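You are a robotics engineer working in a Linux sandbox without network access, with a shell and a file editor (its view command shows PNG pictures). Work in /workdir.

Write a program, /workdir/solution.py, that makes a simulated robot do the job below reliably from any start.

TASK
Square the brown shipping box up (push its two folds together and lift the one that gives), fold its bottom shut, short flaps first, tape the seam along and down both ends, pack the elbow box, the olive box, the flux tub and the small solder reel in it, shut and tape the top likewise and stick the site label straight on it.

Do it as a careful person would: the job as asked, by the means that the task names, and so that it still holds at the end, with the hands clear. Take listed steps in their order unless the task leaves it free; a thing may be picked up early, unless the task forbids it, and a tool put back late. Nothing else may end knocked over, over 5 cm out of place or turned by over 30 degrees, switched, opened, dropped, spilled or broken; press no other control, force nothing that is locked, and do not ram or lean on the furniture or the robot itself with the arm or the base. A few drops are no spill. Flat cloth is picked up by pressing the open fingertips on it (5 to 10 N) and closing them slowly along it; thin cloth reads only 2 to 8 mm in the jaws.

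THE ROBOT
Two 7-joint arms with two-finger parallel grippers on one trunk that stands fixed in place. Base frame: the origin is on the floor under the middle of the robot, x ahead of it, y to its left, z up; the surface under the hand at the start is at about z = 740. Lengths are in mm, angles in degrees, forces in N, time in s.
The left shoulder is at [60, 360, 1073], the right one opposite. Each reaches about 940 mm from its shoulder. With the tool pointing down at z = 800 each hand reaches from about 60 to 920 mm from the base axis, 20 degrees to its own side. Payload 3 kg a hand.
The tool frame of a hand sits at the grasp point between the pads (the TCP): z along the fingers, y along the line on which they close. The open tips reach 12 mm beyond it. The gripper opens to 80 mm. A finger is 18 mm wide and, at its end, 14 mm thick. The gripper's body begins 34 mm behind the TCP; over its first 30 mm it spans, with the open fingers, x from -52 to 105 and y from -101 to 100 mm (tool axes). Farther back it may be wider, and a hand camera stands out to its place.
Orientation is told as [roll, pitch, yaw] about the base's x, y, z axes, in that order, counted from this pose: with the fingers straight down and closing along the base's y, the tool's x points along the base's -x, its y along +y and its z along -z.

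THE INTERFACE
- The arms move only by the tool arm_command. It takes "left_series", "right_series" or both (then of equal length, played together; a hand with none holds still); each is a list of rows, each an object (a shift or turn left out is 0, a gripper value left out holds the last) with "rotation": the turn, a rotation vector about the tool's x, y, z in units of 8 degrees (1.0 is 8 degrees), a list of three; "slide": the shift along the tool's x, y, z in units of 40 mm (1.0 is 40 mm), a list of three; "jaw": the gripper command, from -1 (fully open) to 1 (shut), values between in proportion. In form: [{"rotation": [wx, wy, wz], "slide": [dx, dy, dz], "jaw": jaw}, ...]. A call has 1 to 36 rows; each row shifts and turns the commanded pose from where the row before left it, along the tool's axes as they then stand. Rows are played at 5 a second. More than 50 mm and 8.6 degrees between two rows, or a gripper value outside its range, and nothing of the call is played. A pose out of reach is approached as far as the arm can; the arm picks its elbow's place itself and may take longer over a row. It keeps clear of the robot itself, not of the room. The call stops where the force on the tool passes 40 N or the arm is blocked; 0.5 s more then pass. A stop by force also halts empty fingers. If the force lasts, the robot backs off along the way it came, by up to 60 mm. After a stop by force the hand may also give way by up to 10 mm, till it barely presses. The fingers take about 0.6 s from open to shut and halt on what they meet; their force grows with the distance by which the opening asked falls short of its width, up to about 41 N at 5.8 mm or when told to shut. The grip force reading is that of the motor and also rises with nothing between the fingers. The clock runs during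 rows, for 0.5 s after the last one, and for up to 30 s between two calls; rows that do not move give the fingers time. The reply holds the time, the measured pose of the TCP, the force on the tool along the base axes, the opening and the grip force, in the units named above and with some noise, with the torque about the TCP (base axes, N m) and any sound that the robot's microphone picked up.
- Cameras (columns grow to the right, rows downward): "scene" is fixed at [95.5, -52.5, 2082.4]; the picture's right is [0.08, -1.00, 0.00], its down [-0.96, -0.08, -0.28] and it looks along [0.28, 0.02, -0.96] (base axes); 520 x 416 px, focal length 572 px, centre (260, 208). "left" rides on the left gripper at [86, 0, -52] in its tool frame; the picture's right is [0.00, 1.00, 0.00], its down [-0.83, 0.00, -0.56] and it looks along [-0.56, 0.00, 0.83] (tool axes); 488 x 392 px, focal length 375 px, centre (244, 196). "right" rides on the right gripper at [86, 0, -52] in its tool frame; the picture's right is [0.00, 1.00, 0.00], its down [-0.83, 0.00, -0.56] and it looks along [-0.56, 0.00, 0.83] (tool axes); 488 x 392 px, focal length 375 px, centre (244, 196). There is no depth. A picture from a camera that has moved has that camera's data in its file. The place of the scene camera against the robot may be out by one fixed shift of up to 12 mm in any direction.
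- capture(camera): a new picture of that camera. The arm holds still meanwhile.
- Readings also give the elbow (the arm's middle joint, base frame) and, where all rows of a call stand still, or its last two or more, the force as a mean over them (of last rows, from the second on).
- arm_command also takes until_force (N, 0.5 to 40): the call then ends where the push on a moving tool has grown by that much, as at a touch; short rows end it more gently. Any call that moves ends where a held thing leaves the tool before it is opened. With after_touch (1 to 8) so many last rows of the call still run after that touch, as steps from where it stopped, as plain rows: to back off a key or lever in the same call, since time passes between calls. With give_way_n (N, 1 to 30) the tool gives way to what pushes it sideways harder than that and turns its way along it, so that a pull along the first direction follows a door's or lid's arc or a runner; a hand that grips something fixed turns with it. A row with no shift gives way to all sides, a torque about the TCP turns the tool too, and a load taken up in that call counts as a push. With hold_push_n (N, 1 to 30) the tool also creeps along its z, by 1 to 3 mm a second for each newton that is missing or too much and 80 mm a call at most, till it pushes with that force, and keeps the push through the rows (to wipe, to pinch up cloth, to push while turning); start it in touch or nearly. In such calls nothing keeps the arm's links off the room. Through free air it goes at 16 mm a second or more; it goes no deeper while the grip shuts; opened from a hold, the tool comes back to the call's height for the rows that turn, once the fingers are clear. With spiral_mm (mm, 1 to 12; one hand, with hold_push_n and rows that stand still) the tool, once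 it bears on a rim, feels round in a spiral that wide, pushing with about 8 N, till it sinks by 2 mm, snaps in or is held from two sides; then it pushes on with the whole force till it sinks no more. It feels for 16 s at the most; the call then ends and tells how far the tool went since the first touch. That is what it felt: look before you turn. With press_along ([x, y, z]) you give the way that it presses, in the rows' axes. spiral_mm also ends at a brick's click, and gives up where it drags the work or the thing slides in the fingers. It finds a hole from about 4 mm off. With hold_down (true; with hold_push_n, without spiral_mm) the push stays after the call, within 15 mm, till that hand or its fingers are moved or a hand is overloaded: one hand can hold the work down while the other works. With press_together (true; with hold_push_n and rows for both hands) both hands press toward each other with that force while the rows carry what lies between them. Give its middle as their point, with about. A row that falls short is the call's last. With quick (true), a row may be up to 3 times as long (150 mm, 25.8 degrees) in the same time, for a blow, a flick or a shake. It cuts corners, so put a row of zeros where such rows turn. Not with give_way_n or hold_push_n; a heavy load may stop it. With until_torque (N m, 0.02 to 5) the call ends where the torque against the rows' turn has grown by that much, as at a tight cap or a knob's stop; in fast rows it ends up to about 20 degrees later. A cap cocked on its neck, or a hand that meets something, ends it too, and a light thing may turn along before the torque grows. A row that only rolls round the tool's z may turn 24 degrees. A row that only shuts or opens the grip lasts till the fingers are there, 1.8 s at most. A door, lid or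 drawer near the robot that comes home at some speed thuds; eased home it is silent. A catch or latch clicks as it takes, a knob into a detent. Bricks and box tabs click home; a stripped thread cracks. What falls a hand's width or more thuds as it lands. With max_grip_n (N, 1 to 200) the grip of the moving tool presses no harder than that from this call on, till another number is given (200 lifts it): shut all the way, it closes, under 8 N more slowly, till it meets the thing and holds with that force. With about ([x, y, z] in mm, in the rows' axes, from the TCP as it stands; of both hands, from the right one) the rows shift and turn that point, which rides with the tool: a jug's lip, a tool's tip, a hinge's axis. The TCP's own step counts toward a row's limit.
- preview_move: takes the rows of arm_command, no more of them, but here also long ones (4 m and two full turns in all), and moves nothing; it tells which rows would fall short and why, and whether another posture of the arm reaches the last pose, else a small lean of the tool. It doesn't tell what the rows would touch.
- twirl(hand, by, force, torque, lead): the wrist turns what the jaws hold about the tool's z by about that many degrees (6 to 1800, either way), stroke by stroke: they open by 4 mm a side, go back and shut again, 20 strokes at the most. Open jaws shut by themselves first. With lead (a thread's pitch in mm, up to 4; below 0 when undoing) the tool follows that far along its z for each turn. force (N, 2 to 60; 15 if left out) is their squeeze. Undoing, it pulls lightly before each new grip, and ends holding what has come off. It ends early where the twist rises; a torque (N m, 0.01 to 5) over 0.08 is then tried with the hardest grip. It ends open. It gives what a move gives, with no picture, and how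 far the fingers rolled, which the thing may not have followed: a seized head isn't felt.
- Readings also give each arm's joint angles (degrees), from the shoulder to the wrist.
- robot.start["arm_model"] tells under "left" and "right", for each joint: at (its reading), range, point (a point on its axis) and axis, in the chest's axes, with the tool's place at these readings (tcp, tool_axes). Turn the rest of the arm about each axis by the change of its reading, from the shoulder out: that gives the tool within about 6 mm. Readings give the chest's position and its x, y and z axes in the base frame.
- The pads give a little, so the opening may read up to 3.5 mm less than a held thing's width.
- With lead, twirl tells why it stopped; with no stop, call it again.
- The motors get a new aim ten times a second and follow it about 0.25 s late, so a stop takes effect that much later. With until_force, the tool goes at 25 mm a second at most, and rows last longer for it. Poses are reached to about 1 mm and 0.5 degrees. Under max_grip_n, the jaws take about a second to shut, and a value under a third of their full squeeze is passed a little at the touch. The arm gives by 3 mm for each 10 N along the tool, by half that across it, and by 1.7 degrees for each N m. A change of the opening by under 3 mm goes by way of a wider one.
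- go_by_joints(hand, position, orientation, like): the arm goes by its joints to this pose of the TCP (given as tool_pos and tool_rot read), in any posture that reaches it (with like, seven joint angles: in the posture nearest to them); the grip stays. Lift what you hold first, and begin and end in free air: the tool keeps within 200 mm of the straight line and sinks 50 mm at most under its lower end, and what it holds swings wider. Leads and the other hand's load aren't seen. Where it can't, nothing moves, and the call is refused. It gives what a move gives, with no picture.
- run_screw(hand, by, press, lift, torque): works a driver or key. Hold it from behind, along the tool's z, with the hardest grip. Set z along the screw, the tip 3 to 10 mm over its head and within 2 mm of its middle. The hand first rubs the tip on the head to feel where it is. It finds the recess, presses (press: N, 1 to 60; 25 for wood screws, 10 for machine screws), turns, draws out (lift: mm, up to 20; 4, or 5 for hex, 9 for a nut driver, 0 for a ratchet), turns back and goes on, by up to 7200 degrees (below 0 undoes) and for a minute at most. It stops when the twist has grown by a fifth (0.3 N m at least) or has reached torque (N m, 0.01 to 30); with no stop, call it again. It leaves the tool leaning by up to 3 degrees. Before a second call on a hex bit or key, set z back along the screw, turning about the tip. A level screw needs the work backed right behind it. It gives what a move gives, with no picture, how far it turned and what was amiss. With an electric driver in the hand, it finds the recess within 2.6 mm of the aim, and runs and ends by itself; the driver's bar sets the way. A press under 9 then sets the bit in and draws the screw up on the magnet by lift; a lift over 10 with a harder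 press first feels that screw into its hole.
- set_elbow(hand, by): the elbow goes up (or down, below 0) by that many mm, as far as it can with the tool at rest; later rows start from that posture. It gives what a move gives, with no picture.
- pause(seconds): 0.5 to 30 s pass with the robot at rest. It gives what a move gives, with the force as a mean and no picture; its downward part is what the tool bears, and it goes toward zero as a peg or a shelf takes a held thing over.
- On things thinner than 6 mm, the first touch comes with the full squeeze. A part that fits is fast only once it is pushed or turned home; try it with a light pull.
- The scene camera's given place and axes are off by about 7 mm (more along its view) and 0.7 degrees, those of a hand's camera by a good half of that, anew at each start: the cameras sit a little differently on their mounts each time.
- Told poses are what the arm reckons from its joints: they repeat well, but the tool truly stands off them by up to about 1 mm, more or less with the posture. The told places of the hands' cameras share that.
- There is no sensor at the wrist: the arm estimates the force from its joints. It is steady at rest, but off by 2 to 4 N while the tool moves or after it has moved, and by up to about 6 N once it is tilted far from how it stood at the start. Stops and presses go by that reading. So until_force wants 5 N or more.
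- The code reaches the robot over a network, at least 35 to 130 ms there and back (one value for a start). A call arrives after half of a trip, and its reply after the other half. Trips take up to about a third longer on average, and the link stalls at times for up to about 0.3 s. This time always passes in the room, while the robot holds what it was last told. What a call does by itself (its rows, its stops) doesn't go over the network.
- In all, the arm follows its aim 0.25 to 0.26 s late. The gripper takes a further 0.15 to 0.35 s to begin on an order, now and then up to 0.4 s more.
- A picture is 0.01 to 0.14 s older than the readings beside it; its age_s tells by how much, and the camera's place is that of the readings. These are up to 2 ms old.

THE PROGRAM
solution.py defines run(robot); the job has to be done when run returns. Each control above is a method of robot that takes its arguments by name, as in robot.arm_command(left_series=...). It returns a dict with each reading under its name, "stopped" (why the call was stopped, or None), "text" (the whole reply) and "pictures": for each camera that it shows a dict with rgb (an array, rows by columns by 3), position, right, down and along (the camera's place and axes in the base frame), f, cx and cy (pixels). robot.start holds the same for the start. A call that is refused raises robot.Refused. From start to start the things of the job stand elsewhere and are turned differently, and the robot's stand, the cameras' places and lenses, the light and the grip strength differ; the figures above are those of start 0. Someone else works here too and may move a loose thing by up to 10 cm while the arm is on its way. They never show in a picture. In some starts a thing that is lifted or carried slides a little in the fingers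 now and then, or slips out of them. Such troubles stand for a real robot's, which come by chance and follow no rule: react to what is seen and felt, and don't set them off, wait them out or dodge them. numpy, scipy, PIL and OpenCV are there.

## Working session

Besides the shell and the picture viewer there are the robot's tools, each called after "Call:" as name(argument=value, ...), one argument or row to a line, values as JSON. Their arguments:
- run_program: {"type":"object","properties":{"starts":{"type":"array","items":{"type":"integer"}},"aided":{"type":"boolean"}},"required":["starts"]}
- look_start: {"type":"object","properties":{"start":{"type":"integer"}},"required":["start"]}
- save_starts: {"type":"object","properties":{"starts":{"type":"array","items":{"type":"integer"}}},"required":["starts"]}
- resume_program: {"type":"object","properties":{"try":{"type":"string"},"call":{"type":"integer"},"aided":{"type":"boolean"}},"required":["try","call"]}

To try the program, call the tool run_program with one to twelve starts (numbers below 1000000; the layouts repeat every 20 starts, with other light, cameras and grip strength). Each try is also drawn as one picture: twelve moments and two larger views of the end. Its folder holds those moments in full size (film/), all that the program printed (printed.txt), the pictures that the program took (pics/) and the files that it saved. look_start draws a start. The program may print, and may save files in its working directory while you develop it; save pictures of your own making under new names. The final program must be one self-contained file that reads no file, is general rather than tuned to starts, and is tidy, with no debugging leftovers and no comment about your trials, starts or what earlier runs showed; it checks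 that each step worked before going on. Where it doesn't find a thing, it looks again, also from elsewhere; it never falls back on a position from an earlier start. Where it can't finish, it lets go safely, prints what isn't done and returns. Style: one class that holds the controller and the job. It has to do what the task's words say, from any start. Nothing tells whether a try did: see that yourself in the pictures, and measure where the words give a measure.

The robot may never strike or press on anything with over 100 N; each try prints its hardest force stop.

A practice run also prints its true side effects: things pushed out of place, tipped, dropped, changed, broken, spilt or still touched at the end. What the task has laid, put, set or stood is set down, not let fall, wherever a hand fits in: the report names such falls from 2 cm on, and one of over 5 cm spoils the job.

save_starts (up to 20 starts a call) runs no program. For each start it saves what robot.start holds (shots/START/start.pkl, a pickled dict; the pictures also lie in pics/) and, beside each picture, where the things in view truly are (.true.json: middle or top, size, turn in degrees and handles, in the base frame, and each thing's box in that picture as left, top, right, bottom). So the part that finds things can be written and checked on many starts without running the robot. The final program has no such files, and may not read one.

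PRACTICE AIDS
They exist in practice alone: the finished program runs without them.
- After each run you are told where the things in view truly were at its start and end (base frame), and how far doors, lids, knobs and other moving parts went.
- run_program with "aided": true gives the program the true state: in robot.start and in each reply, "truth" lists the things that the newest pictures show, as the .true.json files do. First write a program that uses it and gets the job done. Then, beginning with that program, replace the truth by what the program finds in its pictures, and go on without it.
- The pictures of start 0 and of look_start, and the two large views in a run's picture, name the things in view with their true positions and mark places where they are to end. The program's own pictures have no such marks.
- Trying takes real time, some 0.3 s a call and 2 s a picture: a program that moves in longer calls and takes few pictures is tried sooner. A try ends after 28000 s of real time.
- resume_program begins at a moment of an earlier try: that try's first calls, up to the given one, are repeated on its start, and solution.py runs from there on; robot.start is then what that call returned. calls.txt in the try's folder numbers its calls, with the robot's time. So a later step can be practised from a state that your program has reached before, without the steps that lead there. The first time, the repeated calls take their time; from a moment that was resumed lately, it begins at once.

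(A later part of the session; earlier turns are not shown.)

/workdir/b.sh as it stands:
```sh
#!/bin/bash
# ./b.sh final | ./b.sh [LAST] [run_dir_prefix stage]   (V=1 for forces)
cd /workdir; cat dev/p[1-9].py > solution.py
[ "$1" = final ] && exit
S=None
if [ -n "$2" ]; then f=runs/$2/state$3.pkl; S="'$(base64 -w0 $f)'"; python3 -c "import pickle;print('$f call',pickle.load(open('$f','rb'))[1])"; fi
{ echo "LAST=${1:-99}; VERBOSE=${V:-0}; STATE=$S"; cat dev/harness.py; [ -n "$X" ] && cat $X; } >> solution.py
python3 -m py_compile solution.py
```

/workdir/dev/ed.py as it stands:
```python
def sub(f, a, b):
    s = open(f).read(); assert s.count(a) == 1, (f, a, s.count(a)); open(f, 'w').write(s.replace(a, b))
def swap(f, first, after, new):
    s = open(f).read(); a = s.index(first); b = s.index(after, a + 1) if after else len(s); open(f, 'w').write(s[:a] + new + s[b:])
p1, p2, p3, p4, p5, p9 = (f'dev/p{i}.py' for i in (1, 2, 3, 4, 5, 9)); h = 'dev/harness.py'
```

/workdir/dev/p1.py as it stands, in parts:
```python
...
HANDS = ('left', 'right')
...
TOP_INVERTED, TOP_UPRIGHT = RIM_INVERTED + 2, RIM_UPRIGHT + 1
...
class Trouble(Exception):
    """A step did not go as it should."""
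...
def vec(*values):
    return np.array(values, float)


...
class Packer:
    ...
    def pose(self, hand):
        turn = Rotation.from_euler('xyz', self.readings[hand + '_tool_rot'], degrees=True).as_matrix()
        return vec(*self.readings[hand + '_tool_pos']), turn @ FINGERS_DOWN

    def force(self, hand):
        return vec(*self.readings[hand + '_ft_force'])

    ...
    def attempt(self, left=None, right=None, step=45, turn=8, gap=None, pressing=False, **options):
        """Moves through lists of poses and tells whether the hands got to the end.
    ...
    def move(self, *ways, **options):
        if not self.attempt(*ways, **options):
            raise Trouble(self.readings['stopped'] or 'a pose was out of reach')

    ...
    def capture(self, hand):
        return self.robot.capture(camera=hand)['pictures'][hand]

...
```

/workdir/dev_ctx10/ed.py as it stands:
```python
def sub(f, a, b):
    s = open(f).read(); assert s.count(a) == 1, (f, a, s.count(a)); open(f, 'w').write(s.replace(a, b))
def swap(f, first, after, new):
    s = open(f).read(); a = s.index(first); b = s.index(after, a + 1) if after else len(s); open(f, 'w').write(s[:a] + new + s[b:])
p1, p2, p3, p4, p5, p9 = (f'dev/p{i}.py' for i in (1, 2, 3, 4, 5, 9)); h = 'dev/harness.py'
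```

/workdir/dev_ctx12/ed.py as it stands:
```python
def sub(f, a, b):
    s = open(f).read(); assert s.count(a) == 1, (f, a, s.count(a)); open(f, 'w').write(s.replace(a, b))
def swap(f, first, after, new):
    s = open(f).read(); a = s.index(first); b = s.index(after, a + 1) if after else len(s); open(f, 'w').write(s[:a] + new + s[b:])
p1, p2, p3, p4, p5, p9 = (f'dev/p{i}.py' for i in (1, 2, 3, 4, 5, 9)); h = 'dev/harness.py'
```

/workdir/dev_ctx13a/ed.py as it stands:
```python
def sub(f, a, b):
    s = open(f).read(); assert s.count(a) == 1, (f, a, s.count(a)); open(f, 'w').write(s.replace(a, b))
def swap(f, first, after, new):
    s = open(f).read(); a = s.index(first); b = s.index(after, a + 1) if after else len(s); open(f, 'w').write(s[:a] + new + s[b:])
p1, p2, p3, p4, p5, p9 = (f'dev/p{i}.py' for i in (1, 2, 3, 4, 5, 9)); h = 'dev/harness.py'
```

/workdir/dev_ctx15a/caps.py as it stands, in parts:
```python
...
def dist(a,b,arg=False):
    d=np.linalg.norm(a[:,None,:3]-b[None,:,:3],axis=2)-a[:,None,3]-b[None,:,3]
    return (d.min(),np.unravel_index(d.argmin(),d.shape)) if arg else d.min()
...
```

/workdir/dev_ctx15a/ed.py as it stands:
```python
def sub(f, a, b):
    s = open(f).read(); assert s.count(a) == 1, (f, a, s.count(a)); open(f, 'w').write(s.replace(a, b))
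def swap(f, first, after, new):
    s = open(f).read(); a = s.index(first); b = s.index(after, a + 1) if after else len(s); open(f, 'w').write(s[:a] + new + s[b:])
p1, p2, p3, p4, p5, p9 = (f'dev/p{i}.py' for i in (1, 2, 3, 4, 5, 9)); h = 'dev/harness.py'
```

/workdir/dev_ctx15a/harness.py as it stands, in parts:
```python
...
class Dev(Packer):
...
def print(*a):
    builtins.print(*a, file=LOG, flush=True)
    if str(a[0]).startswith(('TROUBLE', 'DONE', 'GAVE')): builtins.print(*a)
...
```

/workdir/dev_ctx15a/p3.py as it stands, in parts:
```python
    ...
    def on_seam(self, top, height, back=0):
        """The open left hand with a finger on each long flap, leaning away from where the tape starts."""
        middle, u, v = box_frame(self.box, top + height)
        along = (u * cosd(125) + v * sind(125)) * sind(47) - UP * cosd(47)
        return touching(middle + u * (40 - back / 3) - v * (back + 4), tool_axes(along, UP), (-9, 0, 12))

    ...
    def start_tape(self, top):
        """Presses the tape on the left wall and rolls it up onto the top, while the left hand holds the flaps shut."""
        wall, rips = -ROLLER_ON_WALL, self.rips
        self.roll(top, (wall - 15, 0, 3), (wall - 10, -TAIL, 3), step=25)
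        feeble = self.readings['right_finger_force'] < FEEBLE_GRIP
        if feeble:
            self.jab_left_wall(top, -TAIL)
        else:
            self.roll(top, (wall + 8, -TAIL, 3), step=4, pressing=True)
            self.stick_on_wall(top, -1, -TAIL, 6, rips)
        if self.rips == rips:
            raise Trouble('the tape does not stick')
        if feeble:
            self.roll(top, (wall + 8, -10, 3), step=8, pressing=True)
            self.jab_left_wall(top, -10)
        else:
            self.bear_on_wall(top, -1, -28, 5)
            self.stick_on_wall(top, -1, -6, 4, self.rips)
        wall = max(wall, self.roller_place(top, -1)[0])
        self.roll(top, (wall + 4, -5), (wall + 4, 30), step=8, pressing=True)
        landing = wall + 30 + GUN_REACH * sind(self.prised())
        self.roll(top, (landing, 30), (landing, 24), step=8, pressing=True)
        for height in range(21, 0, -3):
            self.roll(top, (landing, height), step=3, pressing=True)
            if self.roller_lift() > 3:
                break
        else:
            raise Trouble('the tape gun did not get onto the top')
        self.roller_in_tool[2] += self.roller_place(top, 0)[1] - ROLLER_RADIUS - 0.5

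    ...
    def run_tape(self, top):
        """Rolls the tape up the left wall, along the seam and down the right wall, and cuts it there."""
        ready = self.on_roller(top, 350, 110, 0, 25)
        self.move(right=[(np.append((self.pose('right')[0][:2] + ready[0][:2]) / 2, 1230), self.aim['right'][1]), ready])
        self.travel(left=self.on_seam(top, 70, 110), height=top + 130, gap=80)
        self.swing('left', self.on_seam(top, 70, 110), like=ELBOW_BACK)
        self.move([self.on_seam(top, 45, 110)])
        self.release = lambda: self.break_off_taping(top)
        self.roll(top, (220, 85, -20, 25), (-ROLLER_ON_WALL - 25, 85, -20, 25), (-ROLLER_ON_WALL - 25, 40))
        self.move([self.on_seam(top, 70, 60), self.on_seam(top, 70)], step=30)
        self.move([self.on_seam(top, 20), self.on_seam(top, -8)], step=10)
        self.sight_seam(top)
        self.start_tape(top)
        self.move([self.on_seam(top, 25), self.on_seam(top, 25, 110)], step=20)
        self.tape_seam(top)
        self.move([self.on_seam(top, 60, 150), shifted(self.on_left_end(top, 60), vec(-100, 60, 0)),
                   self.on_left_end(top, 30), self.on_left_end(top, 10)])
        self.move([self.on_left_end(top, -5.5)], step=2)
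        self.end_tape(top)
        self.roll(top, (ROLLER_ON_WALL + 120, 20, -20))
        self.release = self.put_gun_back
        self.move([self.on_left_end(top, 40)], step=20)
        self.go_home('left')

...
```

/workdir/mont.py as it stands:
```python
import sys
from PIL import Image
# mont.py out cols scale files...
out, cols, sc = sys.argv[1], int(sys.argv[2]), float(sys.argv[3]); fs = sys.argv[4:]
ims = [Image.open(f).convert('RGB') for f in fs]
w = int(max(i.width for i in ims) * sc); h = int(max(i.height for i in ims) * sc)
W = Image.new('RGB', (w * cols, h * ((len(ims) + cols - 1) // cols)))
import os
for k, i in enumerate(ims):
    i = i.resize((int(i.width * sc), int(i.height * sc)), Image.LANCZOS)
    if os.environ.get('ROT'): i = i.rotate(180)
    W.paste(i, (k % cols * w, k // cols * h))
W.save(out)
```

```bash
cd /workdir && awk '/^== 13/,/^== 14/' runs/131_start176/log.txt | cut -c1-190 | head -75 | grep -v swing
```

```text
== 13 tape its top (call 268)
[270] found box [ 486.3 -156.8   -0.1] 0
[272] found tape gun [ 588.5 -579.5  345.2] 0
[275 still_there:1705] still match 0.70 gain 0.09 [ 5.2 -1.1  0. ]
[281 take_gun:1106] STOP stopped in row 8 (right hand): touch [ 450.2  300.  1149.7] [ 654.4 -614.4 1023.5]
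[283 sight_gun:1698] gun reach 270.9 [-14.1  32.5 269.3] grip 20.9
[288 run_tape:1300] roller [-161.1   40. ] [-162.3   40.    -0.2] 22.0 [-0.3 -0.8 -4.2] [-0.5 -0.4 -0.1] 
[291 sight_gun:1698] gun reach None [-16.8  32.5 273.1] grip 20.6
[291 sight_seam:1700] seam [-0.3  0.   1. ] true None [ 486.  -156.8    0.9]
[292 start_tape:1247] roller [-146.1  -45.     3. ] [-146.8  -45.1   -0.6] 22.0 [-0.1 -0.4 -3.3] [ 1.5  1.5 17.2] 
[293 jab_left_wall:1221] roller [-128.1  -45.     3. ] [-128.3  -44.8   -1.6] 22.4 [-0.1 -0.4 -4. ] [ 0.7 -0.8 16.3] 
[294 jab_left_wall:1221] roller [-128.1  -45.     3. ] [-127.5  -44.6   -0.2] 22.4 [ 0.  -0.4 -4.8] [ 0.5  0.  15.7] rip
[295 start_tape:1257] roller [-128.1  -10.     3. ] [-128.4   -9.5   -1. ] 22.0 [-0.1  0.2 -5. ] [ 0.2  0.4 16.5] 
[296 jab_left_wall:1221] roller [-128.1  -10.     3. ] [-128.8  -10.3   -0.6] 22.0 [ 1.2  0.1 -4. ] [ 0.6 -1.8 13.8] rip
[297 start_tape:1263] roller [-132.1   30. ] [-131.6   30.8   -0.2] 22.0 [-1.1 -0.7 -4.5] [ 0.2  0.2 16.1] 
[298 start_tape:1265] roller [-106.1   24. ] [-107.1   24.4   -1.1] 22.0 [-0.4 -1.1 -2.7] [ 0.5  0.2 15.8] 
[299 start_tape:1267] roller [-106.1   21. ] [-106.9   21.2   -1.5] 22.0 [-0.1 -1.5 -2.5] [ 0.7  0.  15.7] 
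[300 start_tape:1267] roller [-106.1   18. ] [-106.9   17.5   -2. ] 22.0 [ 0.  -1.8 -3.7] [ 0.2  0.2 15.6] 
[301 start_tape:1267] roller [-106.1   15. ] [-107.    15.5   -1.7] 22.0 [ 0.  -1.2 -3.2] [ 0.4  0.2 15.6] 
[302 start_tape:1267] roller [-106.1   12. ] [-106.9   12.    -1.2] 22.0 [-0.1 -0.3 -3. ] [ 0.5 -0.3 15.7] 
[303 start_tape:1267] roller [-106.1    9. ] [-107.1    8.9   -1.7] 22.0 [-1.  -0.1 -3.6] [ 0.4 -0.1 15.6] 
[304 start_tape:1267] roller [-106.1    6. ] [-106.8    6.7   -1.7] 22.0 [-0.5 -0.4 -3.6] [ 0.4 -0.3 15.6] 
[305 start_tape:1267] roller [-106.1    3. ] [-107.1    5.4   -2. ] 22.0 [0.3 0.4 3.5] [ 0.4 -0.1 15.5] rip
TROUBLE [305] the tape gun did not get onto the top tape_top:1392 tape:1380 run_tape:1304 start_tape:1271
[310 break_off_taping:1328] heard: snap
[323] found box [ 486.2 -157.6   -0.2] 1
[325] found tape gun [ 582.6 -579.4  345.3] 0
[334 still_there:1705] still match 0.69 gain 0.10 [ 5.7 -1.2  0. ]
[340 take_gun:1106] STOP stopped in row 7 (right hand): touch [ 450.7  299.5 1149.8] [ 649.2 -614.8 1023.2]
[342 sight_gun:1698] gun reach 270.6 [-15.8  32.5 268.8] grip 20.8
[347 run_tape:1300] roller [-161.1   40. ] [-164.1   39.9    2.1] 22.0 [-1.  -0.4 -4.6] [-0.8  0.9  0.6] 
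[350 sight_gun:1698] gun reach None [-18.2  32.5 270.8] grip 21.0
[350 sight_seam:1700] seam [0.2 0.  1. ] true None [ 486.4 -157.6    0.8]
[351 start_tape:1247] roller [-146.1  -45.     3. ] [-144.5  -44.6   -0.2] 22.0 [ 0.2 -1.2 -4.1] [-3.9  3.8 13.4] 
[352 jab_left_wall:1221] roller [-128.1  -45.     3. ] [-129.7  -45.4   -1.5] 22.0 [-1.3  1.8 -4.5] [-1.1  2.6 13. ] 
[353 jab_left_wall:1221] roller [-128.1  -45.     3. ] [-126.8  -44.8   -1.4] 22.4 [-0.9  0.6 -4. ] [-1.6  0.6 12.4] rip
[354 start_tape:1257] roller [-128.1  -10.     3. ] [-126.4   -9.5   -1. ] 22.4 [ 0.4  1.1 -3.8] [ 0.7 -2.5 11.5] 
[355 jab_left_wall:1221] roller [-128.1  -10.     3. ] [-126.    -9.7    0.1] 22.4 [ 0.7 -1.2 -3.8] [-0.5 -2.1 11.8] rip
[356 start_tape:1263] roller [-132.1   30. ] [-131.    30.1   -0.2] 22.0 [-1.2 -1.  -4.1] [-1.3 -0.2 11.9] 
[357 start_tape:1265] roller [-106.1   24. ] [-106.    24.3   -0.2] 22.0 [ 0.9 -0.6 -3.5] [ 0.1 -1.8 10.8] 
[358 start_tape:1267] roller [-106.1   21. ] [-106.    21.4   -0.8] 22.0 [ 0.1 -1.1 -3.2] [ 0.  -0.7 11.1] 
[359 start_tape:1267] roller [-106.1   18. ] [-106.2   18.5   -1.2] 22.0 [-0.2 -0.6 -2.7] [ 0.  -0.7 11.1] 
[360 start_tape:1267] roller [-106.1   15. ] [-106.1   15.1   -1.1] 22.0 [-0.7 -1.2 -3.9] [-0.2 -0.7 11.3] 
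[361 start_tape:1267] roller [-106.1   12. ] [-105.7   12.3   -0.7] 22.0 [-1.  -0.7 -3.7] [-0.1 -0.8 11.3] 
[362 start_tape:1267] roller [-106.1    9. ] [-105.7    9.2   -1. ] 22.0 [-0.5 -1.  -3.3] [-0.1 -0.9 11.4] 
[363 start_tape:1267] roller [-106.1    6. ] [-105.9    8.    -1.2] 22.0 [-0.3 -0.8 -0.9] [-0.2 -1.2 11.5] rip
[364 start_tape:1267] roller [-106.1    3. ] [-106.1    7.8   -1. ] 22.0 [-1.  -0.1  5.8] [ 0.5 -2.  11.5] 
[365 run_tape:1305] left hand out of reach, approached as far as the arm can: row 8 (row 8: the arm would meet the other arm; short by 6.0 mm and 0.0 degrees)
[365 run_tape:1305] [ 376 -164  879] [ 85  35 -17 103 -40  64 -49] [ 105  116 1285] [ 484  -19 1134] [ 102   -9  -60  115  -11   68 -134] [ 131 -352 1392]
TROUBLE [365] a pose was out of reach tape_top:1392 tape:1380 run_tape:1305
[369 withdraw:402] left hand out of reach, approached as far as the arm can: row 5 (row 5: the arm would meet the other arm; short by 15.0 mm and 0.0 degrees)
[369 withdraw:402] [ 321 -145  940] [121  34 -51 113 -22  62 -60] [   3  140 1307] [ 484  -20 1156] [ 102  -10  -58  112  -11   71 -134] [ 131 -357 1392]
[370 break_off_taping:1328] heard: snap
[372 put_gun_back:1146] STOP stopped in row 8 (right hand): touch [ 320.7 -144.9  940.2] [ 639.9 -612.  1019.1]
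[384] found box [ 487.  -158.5   -0.2] 1
[386] found tape gun [ 583.3 -578.7  346. ] 0
[395 still_there:1705] still match 0.67 gain 0.12 [ 5.8 -1.5 -0.3]
[401 take_gun:1106] STOP stopped in row 8 (right hand): touch [ 450.5  300.3 1148.9] [ 650.1 -613.  1023.2]
[403 sight_gun:1698] gun reach 270.6 [-16.5  32.5 268.8] grip 20.9
[408 run_tape:1300] roller [-161.1   40. ] [-162.8   40.7   -0.5] 22.0 [-0.6 -0.2 -4.9] [-0.7 -1.1 -0.5] 
[411 sight_gun:1698] gun reach None [-18.7  32.5 272.6] grip 20.9
[411 sight_seam:1700] seam [0.2 0.  1. ] true None [ 487.1 -158.5    0.8]
[412 start_tape:1247] roller [-146.1  -45.     3. ] [-145.4  -44.5   -1.7] 22.0 [ 1.  -0.4 -3.2] [-1.5  2.4 13.1] 
[413 jab_left_wall:1221] roller [-128.1  -45.     3. ] [-129.1  -44.8   -2. ] 22.0 [-0.6  0.7 -5.1] [-2.6  0.  12.8] rip
```

```bash
cd /workdir && grep -E "^box" runs/131_start184/log.txt | cut -c1-200; awk '/^== 12/,/^== 14/' runs/131_start184/log.txt | grep -vE "wall|roller" | cut -c1-260 | head -60
```

```text
box [ 722.4 -237.6   24.6] gun [ 613.8 -608.4   24. ] label [762.2 102.9 -19.1] work [ 521.3 -160.     0. ] mount [-3.7  0.8 -1.8] [-3.5  2.4 -0.7]
== 12 fold its top shut (call 264)
[267] found box [ 518.5 -157.8   -0.4] 0
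[282] found box [ 517.4 -158.5   -0.5] 0
== 13 tape its top (call 282)
[284] found box [ 516.7 -158.3   -0.9] 0
[286] found tape gun [ 617.2 -608.1    5.5] 0
[287 swing:1688] swing right [-32.   7.   8. 100.  -0.  88.   1.] [  77.  -50.  -89.  113.  -52.   76. -180.]
[289 still_there:1705] still match 0.64 gain 0.14 [ 5.6 -0.9 -0.6]
[295 take_gun:1106] STOP stopped in row 9 (right hand): touch [ 447.7  299.3 1150.5] [ 691.3 -619.3 1022.3]
[297 sight_gun:1698] gun reach 269.7 [-16.5  32.5 267.8] grip 24.8
[300 swing:1688] swing left [ 28.  41.  50. 100. -73.  90. -42.] [ 86.  31. -20. 103. -40.  65. -56.]
[304 run_tape:1302] STOP stopped in row 8 (left hand): the force on the tool passed its limit at 53 N (the readings are from after the  [ 509.4 -202.4  880.5] [ 520.1   35.3 1153.3]
TROUBLE [304] stopped in row 8 (left hand): the force on the tool passed its limit at 53 N (the readings are from after the  tape_top:1392 tape:1380 run_tape:1302
[318 swing:1688] swing left [ 55. -39. -37. 135. -22.  78.  30.] [  4. -30.   4. 136.   2.  74.   7.]
[320 swing:1688] swing right [ 22. -33. -35. 133. -19.  76.  -3.] [ -8. -27. -11. 134.  -5.  73. -16.]
[322] found box [ 524.6 -160.6    2.1] 0
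[324] found tape gun [ 618.4 -608.3    5.8] 0
[325 swing:1688] swing right [-13.   7. -11. 100.   1.  88.  -1.] [  77.  -50.  -89.  113.  -52.   76. -180.]
[327 still_there:1705] still match 0.68 gain 0.11 [ 4.9 -0.7 -0.5]
[333 take_gun:1106] STOP stopped in row 9 (right hand): touch [ 450.   299.3 1149.7] [ 692.6 -618.4 1021.4]
[335 sight_gun:1698] gun reach 268.8 [-18.2  32.5 266.7] grip 24.8
[338 swing:1688] swing left [ 42.  37.  33.  96. -63.  84. -44.] [ 89.  35. -25.  99. -35.  66. -57.]
[342 run_tape:1302] STOP stopped in row 8 (left hand): the force on the tool passed its limit at 50 N (the readings are from after the  [ 519.9 -206.1  879.1] [ 519.6   32.9 1153.6]
TROUBLE [342] stopped in row 8 (left hand): the force on the tool passed its limit at 50 N (the readings are from after the  tape_top:1392 tape:1380 run_tape:1302
[349 put_gun_back:1146] STOP stopped in row 8 (right hand): touch [ 408.7 -169.9  939.6] [ 686.4 -618.9 1007.8]
[356 swing:1688] swing left [ 59. -41. -40. 135. -25.  79.  32.] [  4. -30.   4. 136.   2.  73.   6.]
[358 swing:1688] swing right [ 23. -33. -35. 133. -19.  76.  -3.] [ -8. -27. -10. 134.  -5.  72. -16.]
[360] found box [ 533.  -162.8    5.5] 0
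[362] found tape gun [ 618.4 -608.9    5.7] 0
[363 swing:1688] swing right [-13.   7. -11. 100.   1.  88.  -1.] [  77.  -50.  -89.  113.  -52.   76. -180.]
[365 still_there:1705] still match 0.62 gain 0.14 [ 5.7 -0.1 -0.3]
[371 take_gun:1106] STOP stopped in row 9 (right hand): touch [ 450.3  299.7 1150.4] [ 693.4 -619.2 1021.9]
[373 sight_gun:1698] gun reach 269.3 [-19.1  32.5 267.1] grip 24.8
[376 swing:1688] swing left [ 43.  40.  32.  91. -62.  87. -44.] [ 92.  39. -30.  94. -29.  68. -60.]
[381 sight_gun:1698] gun reach None [-19.   32.5 267.5] grip 24.8
[381 sight_seam:1700] seam [7.6 0.9 4. ] true None [ 540.5 -161.9    9.5]
[408 end_tape:1290] heard: snap
[413 put_gun_back:1146] STOP stopped in row 8 (right hand): touch [ 448.2  300.5 1149.9] [ 684.1 -619.3 1016.1]
[419] found box [ 542.6 -163.4    9.5] 0
== 14 lay the label on (call 425)
```

```bash
cd /workdir && cat > /tmp/e.py <<'E'
exec(open('dev/ed.py').read())
sub(p3, "for height in range(21, 0, -3):", "for height in range(21, -10, -3):")
sub(p3, """        self.move([self.on_seam(top, 25), self.on_seam(top, 25, 110)], step=20)
""", """        aside = self.on_seam(top, 25, 110)
        self.attempt([self.on_seam(top, 25), aside], step=20)
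        if math.dist(self.pose('left')[0], aside[0]) > 30:
            raise Trouble('the left hand did not get out of the way')
""")
E
python3 /tmp/e.py; cat > dev/x.py <<'E'
def work(s):
    first, s.robot.n, state = pickle.loads(base64.b64decode(STATE)); s.__dict__.update(state); s.release = None
    s.box = vec(516.7, -158.3, -0.9)
    s.aim = {h: s.pose(h) for h in HANDS}
    top = TOP_UPRIGHT
    def tell(w):
        s.capture('right'); T = s.truth
        ang = ' '.join(''.join(w[0] for w in k.split()[1:]) + '=%.0f' % v['now'] for k, v in sorted(T.items()) if 'now' in v and 'top' in k)
        print('DONE', w, s.pose('left')[0], s.force('left'), ang, T.get('box inside', {}).get('top'), T.get('box inside', {}).get('yaw'))
    tell('start')
    for h in (50, 35, 20, 10, 5, 0, -4, -8):
        ok = s.attempt([s.on_seam(top, h)], step=5, pressing=True); tell(h)
        if not ok: break
Dev.work = work
E
X=dev/x.py ./b.sh 14 131_start184 13
```

```text
runs/131_start184/state13.pkl call 282
```

Call:
resume_program(
  try="131_start184",
  call=303,
  aided=true,
)

```text
start 184: the program ran to its end; ended at 756 s after 17 calls; force stops 0; side effects: order box back top is still touched; order box front top is still touched; order gun is still touched; picture: runs/139_start184/film.png
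truly, at the start (base frame, mm): brown shipping box middle [687.0, -159.0, 742.0], turned -66.0 degrees; elbow box middle [593.0, 217.0, 764.0], turned -87.0 degrees; brown shipping box inside top [647.0, -177.0, 828.0], turned -66.0 degrees; olive box middle [508.0, 115.0, 760.0], turned -87.0 degrees; flux tub middle [598.0, 117.0, 764.0], turned -87.0 degrees; small solder reel middle [503.0, 217.0, 759.0], turned -87.0 degrees; site label middle [760.0, 101.0, 815.0], turned -109.0 degrees; brown shipping box left bottom flap middle [591.0, -163.0, 749.0], turned to 0.0 degrees (shut 90.0, open 0.0); brown shipping box front bottom flap middle [602.0, -197.0, 742.0], turned to 0.0 degrees (shut 90.0, open 0.0); order tray middle [550.0, 170.0, 746.0], turned -87.0 degrees; brown shipping box left wall middle [673.0, -127.0, 749.0], turned to 2.0 degrees (shut 90.0, open 0.0); brown shipping box back bottom flap middle [671.0, -352.0, 752.0], turned to 0.0 degrees (shut 90.0, open 0.0); brown shipping box back wall middle [757.0, -314.0, 752.0], turned to 178.0 degrees (shut 90.0, open 0.0); label feeder middle [785.0, 93.0, 777.0], turned -109.0 degrees; brown shipping box left top flap middle [755.0, -90.0, 749.0], turned to 0.0 degrees (shut 90.0, open 0.0); brown shipping box front top flap middle [773.0, -120.0, 742.0], turned to 0.0 degrees (shut 90.0, open 0.0)
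truly, at the end (base frame, mm): brown shipping box middle [604.0, -161.0, 792.0], turned -90.0 degrees; elbow box middle [559.0, -158.0, 763.0], turned 0.0 degrees; olive box middle [485.0, -158.0, 759.0], turned 179.0 degrees; flux tub middle [550.0, -159.0, 803.0], turned -30.0 degrees; small solder reel middle [488.0, -159.0, 790.0], turned 168.0 degrees; site label middle [760.0, 101.0, 815.0], turned -109.0 degrees; brown shipping box back top flap middle [474.0, -157.0, 843.0], turned to 90.3 degrees (shut 90.0, open 0.0); brown shipping box front top flap middle [561.0, -161.0, 843.0], turned to 90.3 degrees (shut 90.0, open 0.0); brown shipping box back wall middle [430.0, -157.0, 792.0], turned to 88.6 degrees (shut 90.0, open 0.0); brown shipping box right bottom flap middle [519.0, -238.0, 745.0], turned to 89.7 degrees (shut 90.0, open 0.0); brown shipping box left top flap middle [516.0, -80.0, 839.0], turned to 90.5 degrees (shut 90.0, open 0.0); red tape gun middle [516.0, 53.0, 1024.0], turned -11.0 degrees; brown shipping box left wall middle [517.0, -37.0, 792.0], turned to 91.4 degrees (shut 90.0, open 0.0); order tray middle [550.0, 170.0, 746.0], turned -87.0 degrees; label feeder middle [785.0, 93.0, 777.0], turned -109.0 degrees
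truly, parts that move: brown shipping box left bottom flap turns from 90 (shut) to 0 (open) degrees: 0 at the start, 0 to 149.8 on the way, 89.7 at the end; brown shipping box front bottom flap turns from 90 (shut) to 0 (open) degrees: 0 at the start, 0 to 90.3 on the way, 90 at the end; brown shipping box left wall turns from 90 (shut) to 0 (open) degrees: 2 at the start, 2 to 131.6 on the way, 91.4 at the end; brown shipping box back bottom flap turns from 90 (shut) to 0 (open) degrees: 0 at the start, 0 to 90.3 on the way, 90 at the end; brown shipping box back wall turns from 90 (shut) to 0 (open) degrees: 178 at the start, 48.4 to 178 on the way, 88.6 at the end; brown shipping box left top flap turns from 90 (shut) to 0 (open) degrees: 0 at the start, 0 to 147.5 on the way, 90.5 at the end; brown shipping box front top flap turns from 90 (shut) to 0 (open) degrees: 0 at the start, -43.4 to 90.3 on the way, 90.3 at the end; brown shipping box back top flap turns from 90 (shut) to 0 (open) degrees: 0 at the start, -42.1 to 90.3 on the way, 90.3 at the end
DONE start [ 510.6 -199.7  859.2] [-1.3  2.3 15.7] btf=90 ftf=90 ltf=90 [517.0, -161.0, 748.0] -90.0
DONE 50 [ 509.6 -199.3  903.4] [-1.1  1.1 -0.1] btf=53 ftf=58 ltf=90 rtf=91 [517.0, -161.0, 748.0] -90.0
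DONE 35 [ 510.7 -199.1  889.8] [-0.9  1.   5.3] btf=63 ftf=67 ltf=90 rtf=91 [517.0, -161.0, 748.0] -90.0
DONE 20 [ 510.8 -199.9  875.7] [-0.6 -2.9  6.4] btf=75 ftf=77 ltf=90 [517.0, -161.0, 748.0] -90.0
DONE 10 [ 511.1 -199.4  866.8] [-0.1 -1.5  7.6] btf=83 ftf=84 ltf=90 [517.0, -161.0, 748.0] -90.0
DONE 5 [ 511.2 -199.6  862. ] [0.6 0.1 9.3] btf=88 ftf=88 ltf=90 [517.0, -161.0, 748.0] -90.0
DONE 0 [ 511.  -199.5  859.3] [-1.8  1.4 13.8] btf=90 ftf=90 ltf=90 [517.0, -161.0, 748.0] -90.0
DONE -4 [ 511.  -199.6  859.1] [-3.6  5.3 23.2] btf=90 ftf=90 ltf=90 [517.0, -161.0, 748.0] -90.0
DONE -8 [ 511.  -199.7  859. ] [-4.1  6.9 28.9] btf=90 ftf=90 ltf=90 [517.0, -161.0, 748.0] -90.0
```

```bash
cd /workdir && P=$(ls -d runs/* | tail -1)/pics && python3 mont.py v/a.png 3 0.8 $(ls $P/*_right.png | tail -9)
```

```text
(no output)
```

View /workdir/v/a.png

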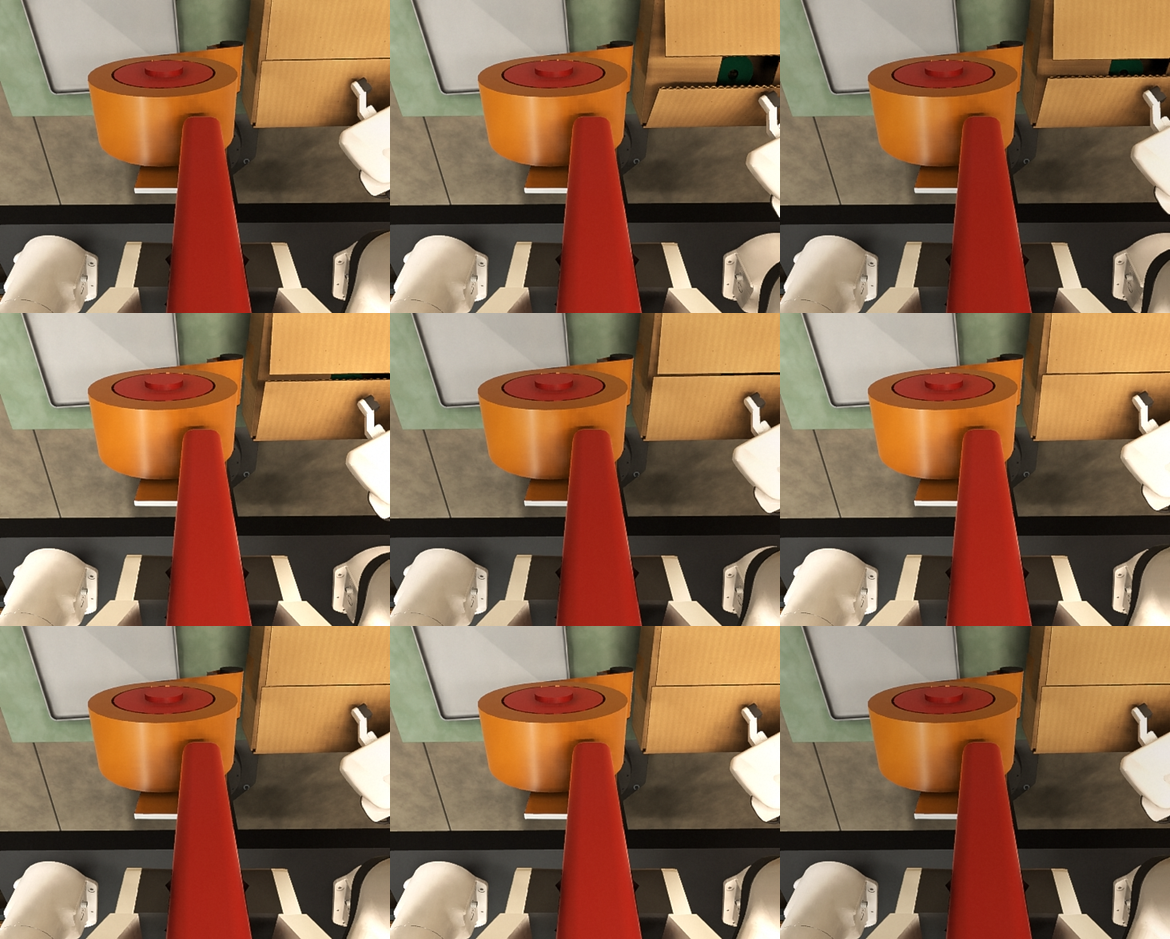

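```bash
cd /workdir && cat > /tmp/e.py <<'E'
exec(open('dev/ed.py').read())
sub(p3, """        self.move([self.on_seam(top, 20), self.on_seam(top, -8)], step=10)
""", """        self.move([self.on_seam(top, 20), self.on_seam(top, 10)], step=10)
        self.move([self.on_seam(top, -8)], step=3, pressing=True)
""")
E
python3 /tmp/e.py; cp -r dev dev_ctx16a; ./b.sh; cat dev/p2.py dev/p4.py
```

```text
    # ---------------------------------------------------------------- squaring and turning the box

    @staticmethod
    def on_folds(place, opened, lift, squeeze, leans, slope=None):
        """Both hands at the two folds of the tube.

        Its wall creases are opened by an angle, its lower crease is lifted off the table, and its lower
        long wall has a slope (by default the one that keeps the folds level). Once the tube is open, that
        crease stays in one place, since it would jam if it had to slide on the table.
        """
        middle, u, _ = box_frame(place, TABLE + 4 + lift)
        if slope is None:
            slope = math.degrees(math.atan2(SHORT * sind(opened), LONG + SHORT * cosd(opened)))
        left = LONG * (-u * cosd(slope) + UP * sind(slope))
        right = SHORT * (u * cosd(opened - slope) + UP * sind(opened - slope))
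        crease = middle + u * np.interp(opened, (30, 85), (-(left + right) @ u / 2, 108))
        inward = squeeze - 3 * sind(min(opened, 90))
        deep = np.interp(opened, (10, 30, 60, 120), (4, 3, 3, -6))
        return (touching(crease + left + u * inward, tool_axes(u * sind(leans[0]) - UP * cosd(leans[0]), -u),
                         (-9, 0, 10)),
                touching(crease + right - u * inward, tool_axes(-u * sind(leans[1]) - UP * cosd(leans[1]), u),
                         (-9, 0, deep)))

    def make_room(self):
        """Moves the gun and slides the flat box aside, as far as that is needed for the hands to fit beside it."""
        tray = np.append(np.mean(list(self.items.values()), 0)[:2], self.items['olive box'][2])
        obstacles = self.obstacles() + [(outline(block([-108, 108], [-108, 108], [0]), tray), TRAY_RIM)]
        way = box_frame((0, 0, min(self.box[2], 0)), 0)[1]
        for shift in range(0, 61, 10):
            goal = self.box + way * shift
            if self.clearance(self.on_folds(goal, 2, 0, -5, (0, -8), 0)[0], 50, obstacles) > 3:
                break
        self.lying_place = vec(self.work_place[0], np.clip(goal[1], -240, -130), 0)
        self.elbow_room = np.vstack([outline(block([-136, 136], [-212, 0], [0]), goal),
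                                     outline(block([-105, 105], [-255], [0]), goal),
                                     outline(block([-110, 110], [-260], [0]), self.lying_place)])
        self.recover_gun()
        self.ready_gun()
        if shift:
            above = vec(self.box[0], self.box[1], TABLE + 40), turned(UP, self.box[2] + 90) @ FINGERS_DOWN
            self.travel(right=above, gap=50)
            self.attempt(right=[shifted(above, -UP * 30)], step=3, until_force=6)
            pressed = shifted(self.pose('right'), -UP * 2)
            self.move(right=[pressed, shifted(pressed, way * (shift + 3))], step=4)
            self.move(right=[shifted(self.aim['right'], UP * 40)], step=10, pressing=True)

    def part_hands(self):
        """Sets down the box that is held between the hands."""
        self.attempt(*([shifted(self.pose(hand), -UP * 40)] for hand in HANDS), step=2, until_force=6)
        self.withdraw(5, left=vec(0, 22, 3), right=vec(0, -22, 3))

    def square_up(self):
        """Squeezes the flat box open between its folds, overbends its creases and lays it down square."""
        self.go_home('left')
        if self.find_box(FLAT_BOX, carton(1, (0, 0), (0, 0)), distance=480):
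            return
        self.make_room()
        self.find_box(FLAT_BOX, distance=480)
        flat = self.box

        def held_flat(lift, squeeze):
            return self.on_folds(flat, 2, lift, squeeze, (0, -8), None if lift else 0)

        def opening(angle):
            place = flat + (self.lying_place - flat) * np.clip((angle - 25) / 55, 0, 1)
            leans = (max(np.interp(angle, (20, 80), (0, 22)), 1.05 * angle - 95),
                     np.interp(angle, (20, 60, 100), (-8, 8, 0)))
            return self.on_folds(place, angle, np.interp(angle, (10, 45, 80, 100), (45, 25, 20, 2)),
                                 np.interp(angle, (60, 100), (4, 1)), leans)

        beside = held_flat(0, -6)
        self.travel(*(shifted(pose, UP * 110) for pose in beside), gap=50)
        if not self.still_there('right', FLAT_BOX, flat):
            raise Trouble('the box has been moved')
        self.move_both([[shifted(pose, UP * 50) for pose in beside]], step=25)
        self.move_both([[shifted(pose, UP * 6) for pose in beside]], step=4, until_force=10)
        if not self.attempt(*([pose] for pose in beside), step=1, until_force=10):
            if self.pose('left')[0][2] > beside[0][0][2] + 2.5:
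                raise Trouble('the fingers did not get down beside the box')
        self.release = self.part_hands
        self.move_both([held_flat(0, 1.5)], step=4, pressing=True)
        self.move_both([held_flat(*stage) for stage in ((3, 2), (8, 2), (25, 2.5), (45, 3), (45, 4))],
                       step=4, pressing=True)
        self.move_both([opening(angle) for angle in np.arange(4, 131, 3)], pressing=True)
        self.pause(8)
        laying = ((130, 44, 41, 0), (115, 40, 40, 0), (100, 34, 40, -5), (90, 26, 38, -10), (87, 16, 36, -10),
                  (86, 9, 34, -10), (85, 4, 28, -10))
        self.move_both([self.on_folds(self.lying_place, angle, 1, 2, leans, slope)
                        for angle, slope, *leans in laying], step=10, pressing=True)
        apart = vec(0, 15, 6)
        self.move([shifted(self.aim['left'], apart), shifted(self.aim['left'], vec(0, 20, 200))],
                  [shifted(self.aim['right'], vec(0, -30, 6)), shifted(self.aim['right'], vec(0, -40, 60))],
                  step=15, pressing=True)
        self.box, self.release = self.lying_place, None
        self.go_home('left')
        self.expect_box(carton(1, (0, 0), (0, 0)), FLAT_BOX)

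    @staticmethod
    def on_end_walls(quarters, place, angle, lift, half):
        """Both hands at the end walls of the box, which is rolled on by an angle from so many quarter turns."""
        bottom, spot, first, leans, _ = TURNS[quarters]
        corners = np.vstack(carton(quarters, bottom, (0, 0))['brown'])
        corners -= UP * corners[:4, 2].mean()
        roll = turned((0, 1, 0), angle)
        middle, u, v = box_frame(place, TABLE + lift - (corners @ roll.T)[:, 2].min())
        across, _, high = roll @ vec(spot[0], 0, spot[1])
        camera_side = UP * cosd(first - angle) - v * sind(first - angle)
        lean = np.interp(angle, (0, 90), leans)
        return [touching(middle + v * across + UP * high - side * u * half,
                         tool_axes(side * u * cosd(lean) - camera_side * sind(lean), camera_side), (9, 0, 12))
                for side in (1, -1)]

    def quarter_turn(self, quarters, goal):
        """Clamps the box by its end walls and rolls it a quarter turn away from the robot onto a new place.

        The hands rise as they clamp: a tube that leans grows taller as it is squared, and would jam on the table.
        """
        bottom, *_, gap = TURNS[quarters]
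        before, after = carton(quarters, bottom, (0, 0)), carton(quarters + 1, bottom, (0, 0))
        if self.find_box(before, after):
            return
        start = self.box

        def clamp(angle, lift, half):
            place = start + (goal - start) * np.clip((angle - 15) / 65, 0, 1)
            return self.on_end_walls(quarters, place, angle, lift, half)

        tight = HALF_U - 9
        for hand, pose in zip(HANDS, clamp(0, 220, 170)):
            self.reach(hand, pose, CLAMPING[hand])
        self.move_both([clamp(0, 100, 150), clamp(0, 0, 150)], step=30, gap=gap)
        self.raise_elbow('left', 1310)
        self.move_both([clamp(0, 0, HALF_U + 10)], step=10)
        self.release = self.part_hands
        self.move_both([clamp(0, 3, HALF_U), clamp(0, 9, HALF_U - 4), clamp(0, 16, tight)], step=3, pressing=True)
        self.move_both([clamp(angle, 20, tight) for angle in range(0, 91, 5)], step=20, pressing=True)
        self.move_both([clamp(90, -1, tight)], step=5, pressing=True)
        self.pause(2)
        self.move_both([clamp(90, -1, HALF_U + 4)], step=3, pressing=True)
        self.box, self.release = goal, None
        self.move_both([clamp(90, 0, 140), clamp(90, 130, 160)], step=25)
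        self.go_home()
        self.expect_box(after, before)

    # ---------------------------------------------------------------- flaps

    def on_short_flaps(self, rim, angle, lift=0):
        """Both open hands with their inner fingers on the short flaps, their cameras clear of the long ones."""
        middle, u, v = box_frame(self.box, rim - 4)
        radius = np.interp(angle, (0, 15, 90, 105), (75, 72, 36, 34))
        inward = radius * sind(angle) - CARD * cosd(angle) - np.interp(angle, (80, 100), (7, -7))
        height = radius * cosd(angle) + CARD * sind(angle) + lift
        return [touching(middle - side * u * (LONG / 2 - inward) + UP * height,
                         tool_axes(-UP, -v * cosd(12) - side * u * sind(12)), (0, -side * 47, 12)) for side in (1, -1)]

    def on_long_flaps(self, rim, angle, lift=0, inside=False):
        """Both shut hands on the long flaps, the left one on the near flap."""
        middle, u, v = box_frame(self.box, rim)
        radius = np.interp(angle, (0, 90), (72, 60))
        inward = radius * sind(angle) + (12 if inside else -12 - CARD * cosd(angle))
        height = radius * cosd(angle) + (0 if inside else CARD * sind(angle)) + lift
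        return [touching(middle - side * (v * (SHORT / 2 - inward) + u * (45 + lift / 2)) + UP * height,
                         tool_axes(side * u * sind(20) - UP * cosd(20), -side * u), (9, 0, 12)) for side in (1, -1)]

    def go_to_long_flaps(self, rim, angle, *hands):
        """Takes hands off the short flaps and sets them at the long ones."""
        def ways(*pairs):
            return {hand: [pair[HANDS.index(hand)] for pair in pairs] for hand in hands}

        self.move(**{hand: [shifted(self.aim[hand], UP * 135)] for hand in hands}, step=25, pressing=True)
        self.travel(**{hand: way[0] for hand, way in ways(self.on_long_flaps(rim, angle, 50)).items()}, gap=0)
        self.move(**ways(*(self.on_long_flaps(rim, on) for on in np.arange(angle, 1, 7))), step=20)

    def fold_flaps(self, rim, long_flaps_at):
        """Overbends the short flaps so that they stay down, then folds the long ones over them.

        If they catch, the left hand goes on holding its short flap till the far long flap has taken it over.
        """
        first = long_flaps_at - 14
        near, far = zip(*(self.on_long_flaps(rim, angle) for angle in (10, 20, 30, 40)))
        for caught, overbend in enumerate((156, 162, 166)):
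            self.travel(*self.on_short_flaps(rim, -15, 50), gap=80)
            self.move_both([self.on_short_flaps(rim, -15)], step=25)
            self.move_both([self.on_short_flaps(rim, angle) for angle in [*range(0, 150, 15), overbend]],
                           step=15, pressing=True)
            self.pause(10)
            self.move_both([self.on_short_flaps(rim, 125), self.on_short_flaps(rim, 95)], step=25, pressing=True)
            if caught:
                self.move([shifted(self.aim['left'], -35 * box_frame(self.box, 0)[2])], step=10, pressing=True)
                self.go_to_long_flaps(rim, first, 'right')
                self.move(right=far, step=10)
                self.go_to_long_flaps(rim, first, 'left')
            else:
                self.go_to_long_flaps(rim, first, *HANDS)
            if self.attempt(near, far[-1:] if caught else far, pressing=True, until_force=15):
                break
            self.move_both([self.on_long_flaps(rim, first), self.on_long_flaps(rim, first, 60)], step=20)
        else:
            raise Trouble('the long flaps catch on the short ones')
        self.move_both([self.on_long_flaps(rim, angle) for angle in (50, 60, 75, 88, 93)], step=15, pressing=True)
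        self.pause(10)
        self.move_both([self.on_long_flaps(rim, 60), self.on_long_flaps(rim, 30), self.on_long_flaps(rim, 20, 60)],
                       step=20, pressing=True)
        self.go_home()

    def fold_bottom(self):
        shapes = [carton(2, flaps, (0, 0)) for flaps in ((0, 0), (88, 0), (88, 52))]
        if self.find_box(*shapes) < 2:
            self.fold_flaps(RIM_INVERTED, 0)
            self.expect_box(*shapes[::-1])

    # ---------------------------------------------------------------- packing

    def spread_flaps(self):
        """Bends the long flaps outwards, to make way for the hand."""
        self.find_box(carton(0, (90, 90), (0, 0)), carton(0, (90, 90), (0, SPREAD)))
        self.travel(*self.on_long_flaps(RIM_UPRIGHT, 10, 50, True), gap=0)
        self.move_both([self.on_long_flaps(RIM_UPRIGHT, angle, 0, True) for angle in (10, 0, -15, -30, -45)], step=15)
        self.pause(5)
        self.move_both([self.on_long_flaps(RIM_UPRIGHT, 0, 0, True), self.on_long_flaps(RIM_UPRIGHT, 0, 60, True)],
                       step=20)

    def grasp(self, name, size, offset):
        """The pose for taking an item that leaves the hand most room, and the width gripped."""
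        length, width, height = size
        place = self.items[name]
        obstacles = self.obstacles(but=name) + [self.box_obstacle(spread=32)]
        options = []
        for turn in range(0, 360, 15 if length == width else 90 if length < 60 and height < 50 else 180):
            yaw = wrap(place[2] + turn + 90) - 90
            across = width if turn % 180 == 0 else length
            for depth in (21, 16, 12):
                top = vec(place[0], place[1], TRAY_FLOOR + height)
                pose = touching(top, turned(UP, yaw) @ FINGERS_DOWN, (offset * (length > width), 0, 12 - depth))
                room = self.clearance(pose, across + 20, obstacles)
                merit = min(room, 10) + depth / 3 - abs(yaw + 70) / 100 - 20 * (not -235 < yaw < 50)
                options.append((merit, len(options), pose, across))
        return max(options)[2:]

    def over_item(self, pose, lift):
        return pose[0] + UP * lift, self.outward_lean('left', pose[0], 370, min(lift / 50, 1)) @ pose[1]

    def pick(self, name, offset):
        """Takes an item with its middle so far from the fingers' line, and returns the pose and the item's height."""
        for _ in range(3):
            size, shape = self.find_item(name)
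            pose, width = self.grasp(name, size, offset)
            self.travel(left=self.over_item(pose, 110), height=1000, gap=80)
            if self.still_there('left', shape, self.items[name]):
                break
        doubt = 14 if name in self.dropped else 6
        gap = min(width + 14 + doubt, 80)
        self.move([self.over_item(pose, 35)], step=25, gap=gap)
        if not self.attempt([pose], step=5, until_force=8):
            raise Trouble(f'the fingers came down on the {name}')
        self.grip('left', 0, 30)
        if abs(self.opening('left') - width) > doubt:
            self.grip('left', gap)
            raise Trouble(f'the {name} was missed')
        self.release = lambda: self.put_item_back(pose, gap)
        self.move([self.over_item(pose, 50)], step=20)
        return pose, size[2]

    def put_item_back(self, pose, gap):
        if self.opening('left') > 20:
            self.travel(left=self.over_item(pose, 50), height=pose[0][2] + 205)
            self.attempt([shifted(pose, -UP * 7)], step=4, until_force=6)
            self.grip('left', gap)
            self.move([self.over_item(pose, 50)], step=20)

    def find_open_box(self):
        self.find_box(carton(0, (90, 90), (0, SPREAD)))
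        self.go_home('right')

    def slide_box(self, distance):
        """Slides the open box to the right, or back, by its right flap."""
        middle, u, v = box_frame(self.box, RIM_UPRIGHT + FLAP - 26)
        first, last = ((middle + u * (HALF_U - 2 + along), tool_axes(-UP, -v)) for along in (0, distance))
        self.travel(right=shifted(first, UP * 60), gap=40)
        self.move(right=[first], step=8, until_force=8)
        self.grip('right', 0)
        self.attempt(right=[last], step=6)
        self.box[:2] += u[:2] * distance
        self.grip('right', 40)
        self.withdraw(right=UP * 60)
        self.find_open_box()

    def stray_in_box(self):
        """Whether something shows on the floor of the box, beside what has been placed there."""
        middle, u, v = box_frame(self.box, TABLE + 30)
        view = self.look_from('left', self.viewpoint('left', middle, 400, 0))
        spots = [middle + u * along + v * across for along in range(-110, 111, 10) for across in range(-70, 71, 10)
                 if abs(along) > 40 or not self.placed]
        return np.sum(self.sample(view['colours']['foreign'], np.array(spots)) > 0.5) > 6

    def fell_into_box(self, name):
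        """Looks for an item that slipped out on its way; unless it lies in the box, makes room for the hand at it."""
        self.items[name][:2] = (self.items[name][:2] + self.lost_at[:2]) / 2
        self.dropped.add(name)
        self.lost_at = None
        try:
            self.find_item(name)
        except NotFound:
            if self.stray_in_box():
                return True
            raise
        walls = self.box_obstacle()[0]
        depth = depth_in(walls, self.items[name])
        if -120 < depth < 0:
            self.go_home('left')
            free = min(-depth_in(walls, point) for point in outline(GUN_BODY, self.gun))
            self.slide_box(min(140 + depth, free - 10))
        return depth > 0

    def set_down(self, name, on_floor, highest):
        """Lowers an item till it stands at most so high in the box, if need be beside the middle, and lets go."""
        clear = UP * (WALL + FLAP + 15)
        self.travel(left=shifted(on_floor, clear), height=(on_floor[0] + clear)[2])
        self.raise_elbow('left', 1280)
        for along in (0, 50, -50) if self.dropped else (0,):
            pose = shifted(on_floor, box_frame(self.box, 0)[1] * along)
            self.move([shifted(pose, UP * (highest + 7))], step=20)
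            if self.attempt([shifted(pose, -UP * 14)], step=2, until_force=6):
                raise Trouble(f'the {name} found nothing to stand on')
            if self.pose('left')[0][2] < pose[0][2] + highest:
                self.grip('left', self.opening('left') + 19)
                self.release = None
                self.placed.add(name)
                self.move([shifted(pose, clear)], step=30)
                return
            self.move([shifted(pose, UP * (WALL - 15))], step=20)
        raise Trouble(f'the {name} did not get down into the box')

    def carry_into_box(self, name):
        across, base = ITEMS[name][4:]
        level = ITEMS[base][2] if base in self.placed else 0
        hand_across = across if level else np.clip(across, -26, 26)
        pose, height = self.pick(name, -abs(across - hand_across))
        aside = self.work_place[1] - self.box[1]
        if self.dropped and aside > 25:
            self.travel(left=(np.append(HOME['left'][:2], pose[0][2] + 205), pose[1]), height=pose[0][2] + 205)
            self.slide_box(-aside)
        middle, _, v = box_frame(self.box, pose[0][2] + TABLE + CARD - TRAY_FLOOR)
        self.set_down(name, (middle + v * hand_across, tool_axes(-UP, -v * np.sign(across))),
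                      WALL - 6 - height if self.dropped else level + 18)

    def pack(self, name):
        if name not in self.placed:
            self.go_home()
            self.find_open_box()
            if self.lost_at is None or not self.fell_into_box(name):
                self.carry_into_box(name)
        del self.items[name]

    def fold_top(self):
        shapes = [carton(0, (90, 90), flaps) for flaps in ((0, SPREAD), (88, 0), (88, 52))]
        self.go_home()
        if self.find_box(*shapes) < 2:
            self.fold_flaps(RIM_UPRIGHT, SPREAD)
            self.expect_box(*shapes[::-1])
```

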